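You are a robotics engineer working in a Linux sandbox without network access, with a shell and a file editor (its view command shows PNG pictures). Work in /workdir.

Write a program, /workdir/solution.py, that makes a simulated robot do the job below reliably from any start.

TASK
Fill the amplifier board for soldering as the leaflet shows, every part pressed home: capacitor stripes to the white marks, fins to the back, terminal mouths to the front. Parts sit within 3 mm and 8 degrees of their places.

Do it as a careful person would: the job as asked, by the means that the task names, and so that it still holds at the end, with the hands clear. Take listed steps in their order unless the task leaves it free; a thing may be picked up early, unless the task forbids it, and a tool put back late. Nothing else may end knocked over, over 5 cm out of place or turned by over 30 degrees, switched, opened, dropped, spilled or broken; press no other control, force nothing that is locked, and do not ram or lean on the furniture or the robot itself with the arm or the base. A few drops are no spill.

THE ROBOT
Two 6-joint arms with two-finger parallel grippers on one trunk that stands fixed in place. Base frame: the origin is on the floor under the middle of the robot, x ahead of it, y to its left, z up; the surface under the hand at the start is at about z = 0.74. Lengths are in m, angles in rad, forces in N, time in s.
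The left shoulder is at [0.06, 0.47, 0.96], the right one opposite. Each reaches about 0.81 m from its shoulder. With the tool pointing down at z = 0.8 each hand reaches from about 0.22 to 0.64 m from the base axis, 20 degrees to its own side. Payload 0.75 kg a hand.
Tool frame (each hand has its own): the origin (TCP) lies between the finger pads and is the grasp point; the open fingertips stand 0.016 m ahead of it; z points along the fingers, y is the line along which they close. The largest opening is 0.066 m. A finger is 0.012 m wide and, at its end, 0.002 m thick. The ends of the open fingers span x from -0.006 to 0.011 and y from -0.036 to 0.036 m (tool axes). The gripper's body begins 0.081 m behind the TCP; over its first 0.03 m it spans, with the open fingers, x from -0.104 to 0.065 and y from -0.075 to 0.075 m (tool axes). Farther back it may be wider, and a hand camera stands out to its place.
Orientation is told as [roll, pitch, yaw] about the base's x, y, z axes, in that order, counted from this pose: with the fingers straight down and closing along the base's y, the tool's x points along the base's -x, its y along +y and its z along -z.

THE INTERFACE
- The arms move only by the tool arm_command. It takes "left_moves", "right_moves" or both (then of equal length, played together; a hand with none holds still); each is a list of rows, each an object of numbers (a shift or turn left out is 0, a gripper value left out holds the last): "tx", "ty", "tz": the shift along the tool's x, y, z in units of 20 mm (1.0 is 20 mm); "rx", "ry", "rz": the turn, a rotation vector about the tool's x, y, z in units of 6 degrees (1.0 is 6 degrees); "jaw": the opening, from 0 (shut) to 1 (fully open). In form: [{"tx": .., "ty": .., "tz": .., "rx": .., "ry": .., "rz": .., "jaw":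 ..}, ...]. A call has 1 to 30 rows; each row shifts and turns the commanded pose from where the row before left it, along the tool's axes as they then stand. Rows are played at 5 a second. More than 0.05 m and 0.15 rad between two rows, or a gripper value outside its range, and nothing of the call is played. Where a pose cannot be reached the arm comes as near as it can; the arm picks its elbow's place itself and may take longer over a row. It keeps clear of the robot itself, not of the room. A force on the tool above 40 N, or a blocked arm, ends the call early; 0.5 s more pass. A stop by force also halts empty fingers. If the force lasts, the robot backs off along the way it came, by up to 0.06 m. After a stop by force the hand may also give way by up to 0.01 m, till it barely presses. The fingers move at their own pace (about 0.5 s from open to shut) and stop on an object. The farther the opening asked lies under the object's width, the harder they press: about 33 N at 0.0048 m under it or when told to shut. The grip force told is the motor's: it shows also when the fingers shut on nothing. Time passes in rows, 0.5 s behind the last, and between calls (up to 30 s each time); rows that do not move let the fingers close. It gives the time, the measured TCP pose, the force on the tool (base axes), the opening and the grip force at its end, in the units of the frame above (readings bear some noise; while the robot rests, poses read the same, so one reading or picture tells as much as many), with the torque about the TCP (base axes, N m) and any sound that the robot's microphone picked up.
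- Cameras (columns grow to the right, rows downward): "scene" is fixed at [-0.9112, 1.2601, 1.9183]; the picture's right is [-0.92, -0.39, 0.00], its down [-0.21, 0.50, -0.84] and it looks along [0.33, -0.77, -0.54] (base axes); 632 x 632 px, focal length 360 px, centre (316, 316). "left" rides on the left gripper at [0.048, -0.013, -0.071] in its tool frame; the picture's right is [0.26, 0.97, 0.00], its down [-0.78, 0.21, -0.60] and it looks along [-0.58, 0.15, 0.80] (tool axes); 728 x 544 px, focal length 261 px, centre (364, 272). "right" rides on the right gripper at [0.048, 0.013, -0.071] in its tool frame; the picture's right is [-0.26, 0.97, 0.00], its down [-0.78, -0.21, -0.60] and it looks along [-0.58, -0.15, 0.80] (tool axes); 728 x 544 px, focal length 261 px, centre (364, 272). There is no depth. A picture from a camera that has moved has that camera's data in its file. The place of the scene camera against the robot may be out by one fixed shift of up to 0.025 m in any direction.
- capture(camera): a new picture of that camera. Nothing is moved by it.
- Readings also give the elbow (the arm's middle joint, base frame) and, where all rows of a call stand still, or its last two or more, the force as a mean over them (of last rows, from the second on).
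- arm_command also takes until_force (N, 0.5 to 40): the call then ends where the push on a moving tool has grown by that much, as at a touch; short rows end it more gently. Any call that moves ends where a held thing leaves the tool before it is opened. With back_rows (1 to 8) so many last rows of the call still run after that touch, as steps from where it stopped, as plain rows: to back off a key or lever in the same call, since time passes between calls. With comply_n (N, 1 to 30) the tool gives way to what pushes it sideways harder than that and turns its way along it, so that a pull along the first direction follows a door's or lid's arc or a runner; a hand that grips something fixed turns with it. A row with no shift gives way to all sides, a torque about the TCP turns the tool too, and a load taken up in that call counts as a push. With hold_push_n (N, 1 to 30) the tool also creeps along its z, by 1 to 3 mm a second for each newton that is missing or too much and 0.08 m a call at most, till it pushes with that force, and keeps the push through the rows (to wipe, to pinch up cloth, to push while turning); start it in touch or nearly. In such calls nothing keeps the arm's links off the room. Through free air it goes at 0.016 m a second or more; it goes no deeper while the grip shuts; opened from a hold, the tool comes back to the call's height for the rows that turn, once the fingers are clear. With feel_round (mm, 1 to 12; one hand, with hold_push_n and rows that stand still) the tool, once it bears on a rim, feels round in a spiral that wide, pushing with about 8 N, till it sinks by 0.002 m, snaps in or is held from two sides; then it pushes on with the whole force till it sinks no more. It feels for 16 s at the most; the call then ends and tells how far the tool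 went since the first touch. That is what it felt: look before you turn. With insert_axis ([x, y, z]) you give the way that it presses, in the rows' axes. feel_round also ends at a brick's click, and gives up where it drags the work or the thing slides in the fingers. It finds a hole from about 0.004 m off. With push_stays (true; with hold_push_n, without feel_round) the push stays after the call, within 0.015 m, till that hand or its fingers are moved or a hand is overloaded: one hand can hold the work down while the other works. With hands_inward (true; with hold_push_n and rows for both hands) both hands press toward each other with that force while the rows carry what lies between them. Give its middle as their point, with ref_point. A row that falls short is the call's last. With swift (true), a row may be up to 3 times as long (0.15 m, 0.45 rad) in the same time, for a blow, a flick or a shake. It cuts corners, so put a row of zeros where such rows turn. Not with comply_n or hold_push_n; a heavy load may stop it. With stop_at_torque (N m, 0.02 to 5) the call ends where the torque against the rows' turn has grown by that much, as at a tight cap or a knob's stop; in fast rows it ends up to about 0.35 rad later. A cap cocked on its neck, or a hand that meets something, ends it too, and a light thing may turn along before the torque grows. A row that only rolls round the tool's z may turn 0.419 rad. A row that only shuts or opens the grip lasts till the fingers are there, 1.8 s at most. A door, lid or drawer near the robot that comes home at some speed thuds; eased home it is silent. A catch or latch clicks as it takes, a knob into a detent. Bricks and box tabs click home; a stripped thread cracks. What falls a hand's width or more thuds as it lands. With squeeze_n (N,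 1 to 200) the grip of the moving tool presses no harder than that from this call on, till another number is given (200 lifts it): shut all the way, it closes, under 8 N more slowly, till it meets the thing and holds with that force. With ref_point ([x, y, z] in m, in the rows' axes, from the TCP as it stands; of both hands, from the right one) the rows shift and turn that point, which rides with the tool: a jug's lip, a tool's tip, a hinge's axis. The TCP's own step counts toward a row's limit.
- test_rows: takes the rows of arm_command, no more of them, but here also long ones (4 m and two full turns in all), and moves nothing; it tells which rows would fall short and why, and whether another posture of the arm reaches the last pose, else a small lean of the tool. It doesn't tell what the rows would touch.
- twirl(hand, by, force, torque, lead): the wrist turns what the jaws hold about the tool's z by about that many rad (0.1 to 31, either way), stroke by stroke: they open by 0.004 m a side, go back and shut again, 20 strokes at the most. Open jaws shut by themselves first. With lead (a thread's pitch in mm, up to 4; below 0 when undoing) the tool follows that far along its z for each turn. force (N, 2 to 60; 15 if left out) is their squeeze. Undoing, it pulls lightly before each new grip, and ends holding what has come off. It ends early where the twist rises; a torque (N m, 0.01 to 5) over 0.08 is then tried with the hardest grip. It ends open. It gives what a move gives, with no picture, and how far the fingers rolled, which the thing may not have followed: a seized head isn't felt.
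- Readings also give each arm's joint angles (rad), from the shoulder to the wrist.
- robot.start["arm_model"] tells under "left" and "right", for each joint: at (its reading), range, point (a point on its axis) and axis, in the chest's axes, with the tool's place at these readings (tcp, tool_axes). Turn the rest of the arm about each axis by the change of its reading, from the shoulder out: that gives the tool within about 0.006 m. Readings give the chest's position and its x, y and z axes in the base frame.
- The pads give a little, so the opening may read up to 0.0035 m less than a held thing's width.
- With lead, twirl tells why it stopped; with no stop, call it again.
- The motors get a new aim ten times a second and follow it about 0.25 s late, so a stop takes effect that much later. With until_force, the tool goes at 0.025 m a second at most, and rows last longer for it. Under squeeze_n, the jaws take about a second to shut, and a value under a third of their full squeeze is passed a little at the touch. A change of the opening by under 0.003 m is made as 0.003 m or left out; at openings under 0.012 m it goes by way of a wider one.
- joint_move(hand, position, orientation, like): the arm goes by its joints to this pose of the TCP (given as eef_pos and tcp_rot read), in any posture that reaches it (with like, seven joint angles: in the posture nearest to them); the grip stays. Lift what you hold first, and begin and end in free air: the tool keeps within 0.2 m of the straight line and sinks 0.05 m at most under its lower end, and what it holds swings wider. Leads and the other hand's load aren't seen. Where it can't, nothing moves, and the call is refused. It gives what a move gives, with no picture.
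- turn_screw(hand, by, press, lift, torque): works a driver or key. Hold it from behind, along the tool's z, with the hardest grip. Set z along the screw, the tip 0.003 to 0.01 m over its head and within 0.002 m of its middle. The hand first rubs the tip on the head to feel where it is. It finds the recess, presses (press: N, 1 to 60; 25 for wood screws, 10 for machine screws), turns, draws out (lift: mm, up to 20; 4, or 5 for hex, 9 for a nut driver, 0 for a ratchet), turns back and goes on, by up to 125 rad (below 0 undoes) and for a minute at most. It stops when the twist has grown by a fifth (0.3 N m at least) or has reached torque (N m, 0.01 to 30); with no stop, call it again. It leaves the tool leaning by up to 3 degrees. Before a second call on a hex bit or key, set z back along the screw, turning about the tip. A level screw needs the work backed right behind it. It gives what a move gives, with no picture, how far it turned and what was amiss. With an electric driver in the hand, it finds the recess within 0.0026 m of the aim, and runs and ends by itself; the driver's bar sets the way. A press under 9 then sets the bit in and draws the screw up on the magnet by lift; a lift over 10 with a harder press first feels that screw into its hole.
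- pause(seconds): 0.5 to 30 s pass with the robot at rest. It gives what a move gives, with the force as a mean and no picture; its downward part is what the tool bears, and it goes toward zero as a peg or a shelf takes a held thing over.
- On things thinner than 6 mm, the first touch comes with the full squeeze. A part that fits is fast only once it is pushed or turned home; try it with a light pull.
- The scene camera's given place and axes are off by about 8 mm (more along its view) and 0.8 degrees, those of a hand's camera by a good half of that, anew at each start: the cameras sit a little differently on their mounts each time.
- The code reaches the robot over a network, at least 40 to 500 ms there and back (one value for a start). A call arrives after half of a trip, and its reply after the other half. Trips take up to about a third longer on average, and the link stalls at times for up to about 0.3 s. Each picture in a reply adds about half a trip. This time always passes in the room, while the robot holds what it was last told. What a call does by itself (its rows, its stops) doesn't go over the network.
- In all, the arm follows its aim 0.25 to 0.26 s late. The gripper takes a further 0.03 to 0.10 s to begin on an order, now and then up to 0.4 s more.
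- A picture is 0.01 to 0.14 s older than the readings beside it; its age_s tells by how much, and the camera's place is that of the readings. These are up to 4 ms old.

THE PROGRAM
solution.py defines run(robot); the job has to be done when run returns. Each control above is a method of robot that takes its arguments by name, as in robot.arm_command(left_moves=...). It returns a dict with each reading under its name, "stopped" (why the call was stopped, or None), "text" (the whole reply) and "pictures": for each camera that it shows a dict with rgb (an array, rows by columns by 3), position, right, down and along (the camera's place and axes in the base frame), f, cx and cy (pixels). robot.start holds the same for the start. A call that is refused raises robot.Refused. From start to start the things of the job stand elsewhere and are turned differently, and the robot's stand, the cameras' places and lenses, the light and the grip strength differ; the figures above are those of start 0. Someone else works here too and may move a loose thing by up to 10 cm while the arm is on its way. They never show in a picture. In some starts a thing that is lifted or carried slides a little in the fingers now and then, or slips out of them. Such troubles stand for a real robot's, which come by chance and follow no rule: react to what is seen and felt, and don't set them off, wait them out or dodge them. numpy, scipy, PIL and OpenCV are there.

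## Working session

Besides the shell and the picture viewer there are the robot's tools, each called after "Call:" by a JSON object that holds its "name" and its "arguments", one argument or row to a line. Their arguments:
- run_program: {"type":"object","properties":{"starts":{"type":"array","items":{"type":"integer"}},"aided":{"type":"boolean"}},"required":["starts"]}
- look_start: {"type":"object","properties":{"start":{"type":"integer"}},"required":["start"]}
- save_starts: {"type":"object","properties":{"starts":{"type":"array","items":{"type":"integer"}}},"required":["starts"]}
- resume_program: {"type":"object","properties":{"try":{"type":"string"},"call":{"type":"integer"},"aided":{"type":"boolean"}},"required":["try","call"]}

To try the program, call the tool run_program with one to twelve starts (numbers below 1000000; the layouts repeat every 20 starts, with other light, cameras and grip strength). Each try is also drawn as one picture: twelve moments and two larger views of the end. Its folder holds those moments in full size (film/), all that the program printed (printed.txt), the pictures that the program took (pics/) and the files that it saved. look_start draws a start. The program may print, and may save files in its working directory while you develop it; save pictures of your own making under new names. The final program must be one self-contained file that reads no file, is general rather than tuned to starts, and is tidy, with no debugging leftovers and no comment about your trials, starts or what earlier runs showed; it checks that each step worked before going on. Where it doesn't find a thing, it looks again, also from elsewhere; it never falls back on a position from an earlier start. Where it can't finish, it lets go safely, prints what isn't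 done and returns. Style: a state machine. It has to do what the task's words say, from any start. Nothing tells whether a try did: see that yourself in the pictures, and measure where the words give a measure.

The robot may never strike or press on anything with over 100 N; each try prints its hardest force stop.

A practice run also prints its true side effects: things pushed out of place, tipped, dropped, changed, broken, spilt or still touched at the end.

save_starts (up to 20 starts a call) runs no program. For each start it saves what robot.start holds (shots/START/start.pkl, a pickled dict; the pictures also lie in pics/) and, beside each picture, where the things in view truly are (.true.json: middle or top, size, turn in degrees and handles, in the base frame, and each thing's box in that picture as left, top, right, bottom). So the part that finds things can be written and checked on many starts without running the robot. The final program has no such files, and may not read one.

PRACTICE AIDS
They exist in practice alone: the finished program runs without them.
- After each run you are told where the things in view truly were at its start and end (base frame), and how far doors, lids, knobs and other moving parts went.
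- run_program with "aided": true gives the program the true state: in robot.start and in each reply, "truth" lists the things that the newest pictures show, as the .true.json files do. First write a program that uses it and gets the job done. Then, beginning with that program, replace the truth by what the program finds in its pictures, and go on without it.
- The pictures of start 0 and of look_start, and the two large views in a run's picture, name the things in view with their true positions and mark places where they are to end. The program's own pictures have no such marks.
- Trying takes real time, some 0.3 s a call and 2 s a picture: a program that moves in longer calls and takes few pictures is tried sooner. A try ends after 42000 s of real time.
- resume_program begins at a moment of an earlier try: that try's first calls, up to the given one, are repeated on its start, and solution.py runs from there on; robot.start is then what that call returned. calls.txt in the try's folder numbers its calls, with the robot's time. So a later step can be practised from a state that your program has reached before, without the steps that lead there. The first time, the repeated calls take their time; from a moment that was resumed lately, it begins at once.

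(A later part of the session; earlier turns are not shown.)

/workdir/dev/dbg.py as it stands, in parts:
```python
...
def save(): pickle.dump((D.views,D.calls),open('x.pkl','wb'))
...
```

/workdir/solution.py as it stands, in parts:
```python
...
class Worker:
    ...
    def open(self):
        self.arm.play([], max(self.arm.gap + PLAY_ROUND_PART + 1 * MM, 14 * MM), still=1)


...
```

View /tmp/m1.png

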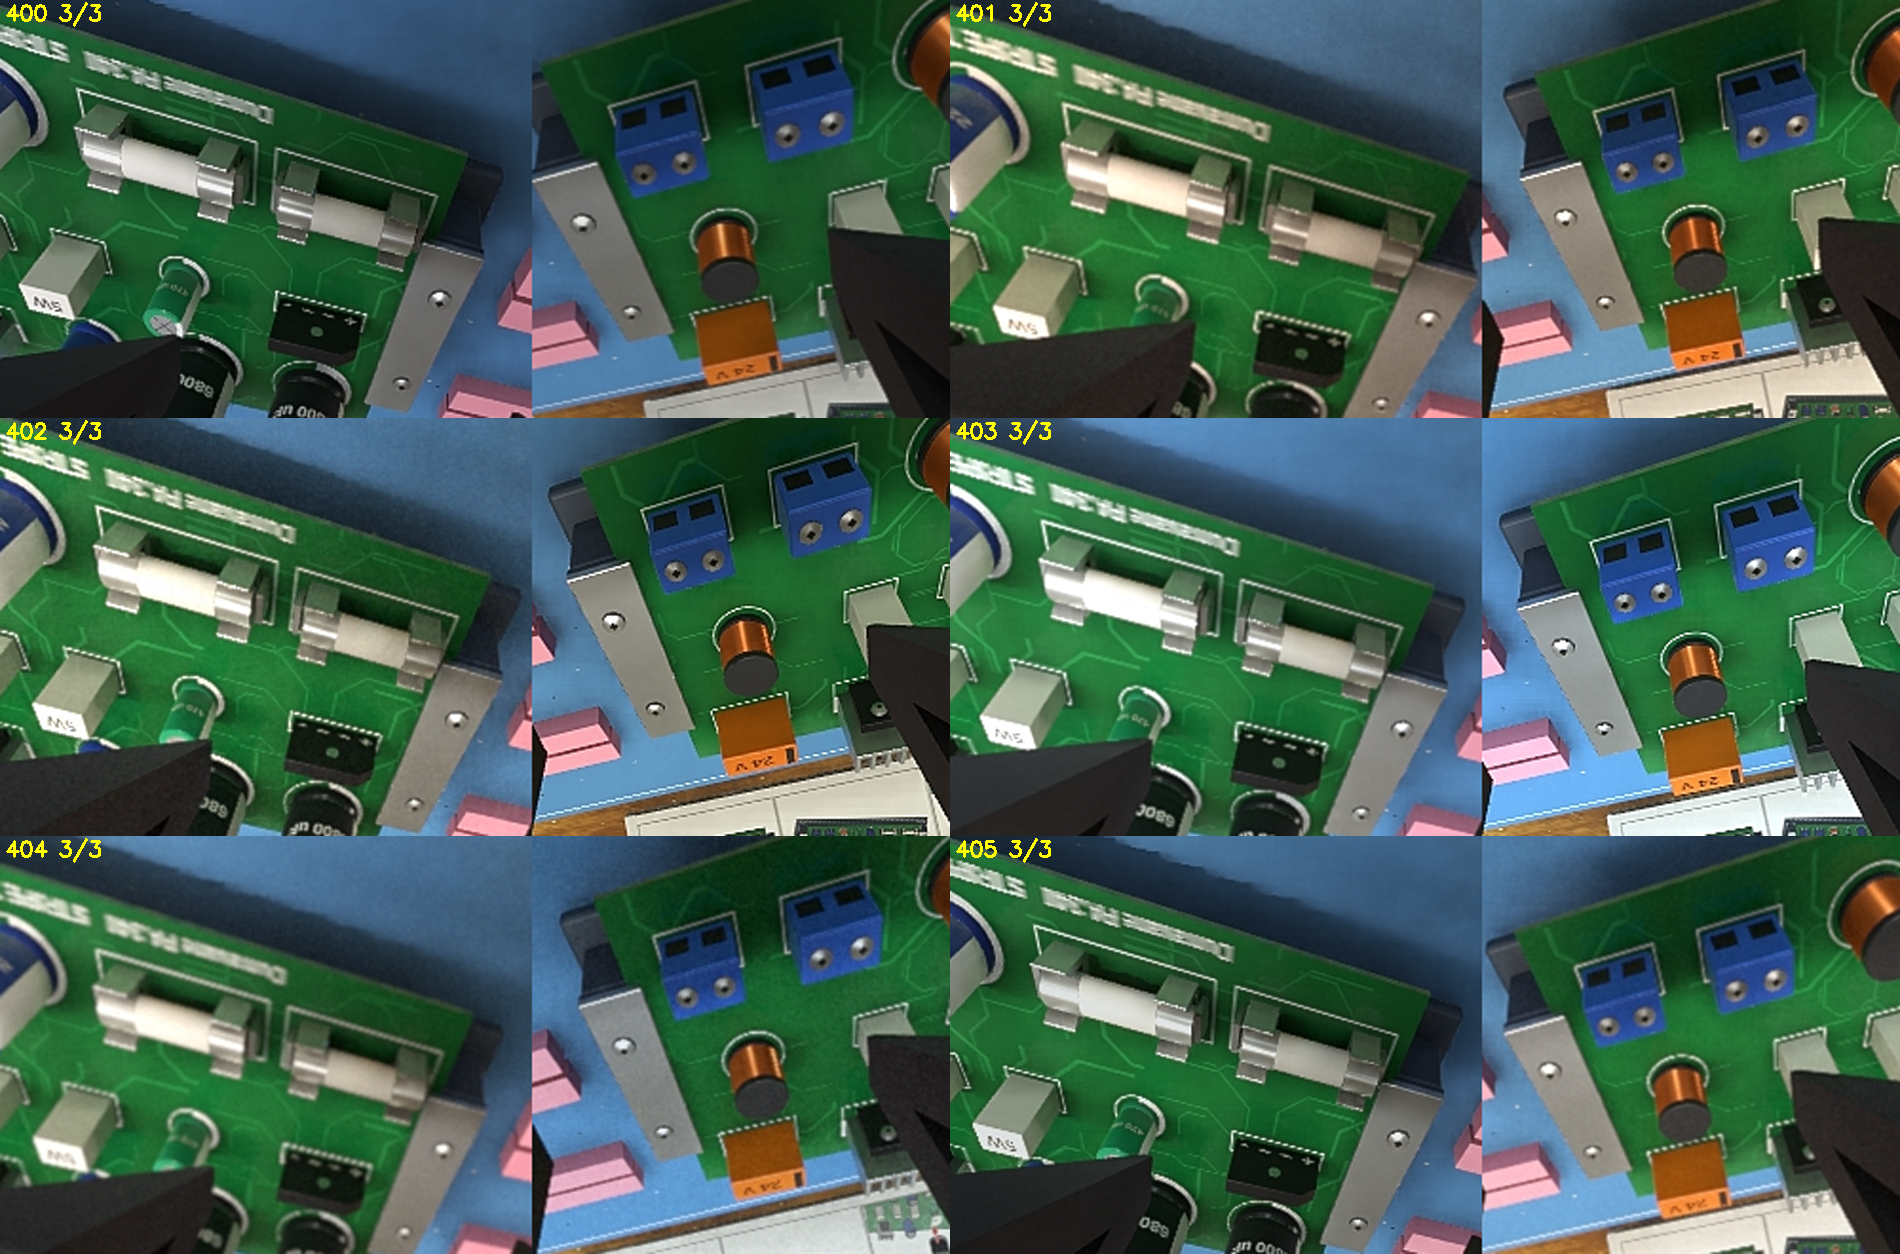

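View /tmp/m2.png

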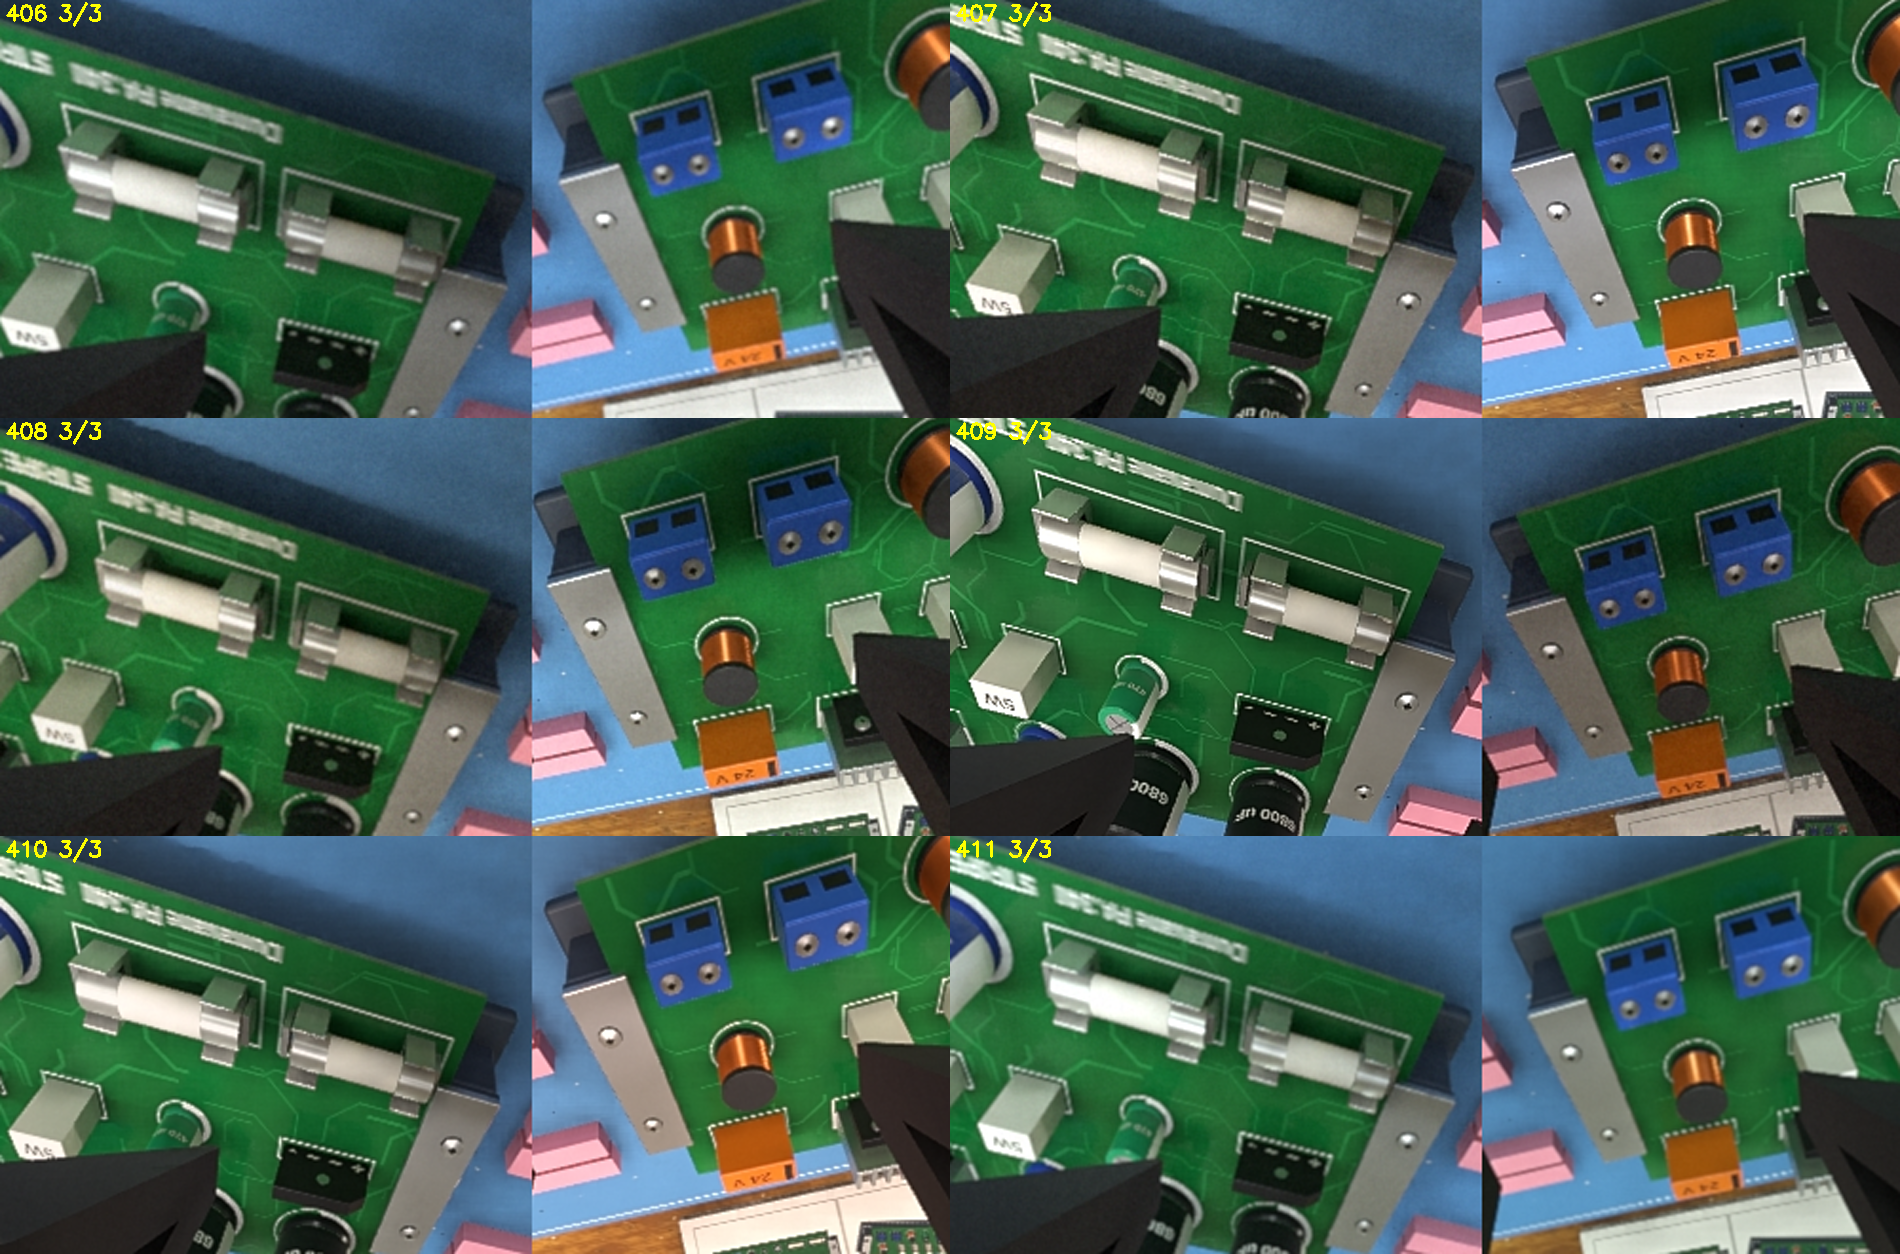

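```bash
cd /workdir/dev; grep -n "def choose" -A48 ../solution.py; cat > strip.py <<'EOF'
import sys,glob,os,numpy as np,cv2
from PIL import Image
d=f'/workdir/runs/{sys.argv[1]}/pics'; a,b,st=map(int,sys.argv[2:5]); sc=float(sys.argv[5]); cols=int(sys.argv[6])
fs=sorted(glob.glob(d+'/*.png'),key=lambda f:int(os.path.basename(f).split('_')[0]))
fs=[f for f in fs if a<=int(os.path.basename(f).split('_')[0])<=b and 'scene' not in f][::st]
T=[]
for f in fs:
    im=cv2.resize(np.array(Image.open(f).convert('RGB')),None,fx=sc,fy=sc,interpolation=cv2.INTER_AREA)
    cv2.putText(im,os.path.basename(f)[:-4],(3,14),0,0.5,(255,255,0),1); T.append(im)
while len(T)%cols: T.append(T[0]*0)
Image.fromarray(np.vstack([np.hstack(T[i:i+cols]) for i in range(0,len(T),cols)])).save(sys.argv[7]); print(len(fs))
EOF
./py strip.py 037_start408 280 520 1 0.36 7 /tmp/m1.png;  ./py strip.py 037_start404 850 1130 1 0.36 7 /tmp/m2.png
```

```text
2272:    def choose(self):
2273-        if self.missing:
2274-            return State.SEARCH
2275-        if not self.open_places():
2276-            return State.INSPECT
2277-        place = self.place = self.open_places()[0]
2278-        if place.part:
2279-            return State.PUSH
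2280-        parts = self.loose_parts(place.kind)
2281-        places = [other for other in self.open_places() if other.kind is place.kind and other.part is None]
2282-        plans = [Rescuer(self.scene, part).plan for part in parts if part.fallen]
2283-        plans.append(partial(next_errand, self.scene, places, [part for part in parts if not part.fallen]))
2284-        if place.failures >= self.TRIES / 2:  # a fallen part comes first, but it mustn't use up the tries of this place
2285-            plans.reverse()
2286-        self.errand = next(filter(None, (plan() for plan in plans)), None)
2287-        if self.errand is None:
2288-            place.failures += 3
2289-            return State.STOCK if self.scene.lacking(place.kind) > 0 else State.CHOOSE
2290-        return State.EXAMINE if self.errand.part.in_doubt else State.APPROACH
2291-
2292-    def approach(self):
2293-        part, grip, worker = self.errand.part, self.errand.grip, self.use(self.errand.arm)
2294-        planned = apply(part.where, part.kind.middle)
2295-        worker.travel(raised(part.where @ grip.tool, self.hover()), self.planner().widest_opening(worker.arm, grip))
2296-        seen = worker.spot(part, LEANING if part.fallen else STANDING) or self.look_closely(part)
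2297-        rolled_on = part.fallen and np.linalg.norm(apply(part.where, part.kind.middle) - planned) > 3 * MM
2298-        if not seen or rolled_on:
2299-            self.forget(part)
2300-            raise Trouble(f"the {part.kind.name} isn't where it was")
2301-        step = difference(raised(part.where @ grip.tool, self.hover()), worker.arm.tool)
2302-        if np.linalg.norm(step[:3]) > 20 * MM or np.linalg.norm(step[3:]) > 10 * DEG or part.in_doubt:
2303-            self.place.failures += 1
2304-            return State.CHOOSE
2305-        return State.GRASP
2306-
2307-    def planner(self):
2308-        return Planner(self.scene, self.errand.part)
2309-
2310-    def hover(self):
2311-        return self.planner().hover(self.errand.grip)
2312-
2313-    def grasp(self):
2314-        part, grip, worker, arm = self.errand.part, self.errand.grip, self.worker, self.errand.arm
2315-        part.failed_grips.append(grip)      # until it has worked
2316-        goal, top = part.where @ grip.tool, part.top_over(apply(grip.tool, Hand.PAD))
2317-        worker.trim(raised(goal, top + 19 * MM), Hand.PAD, 1.5 * MM, 4 * MM)
2318-        if top > 8 * MM:
2319-            worker.go(raised(goal, top - 4 * MM), 6 * MM)
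2320-            if worker.miss(goal, Hand.PAD)[2] > top + 2 * MM:
46
41
```

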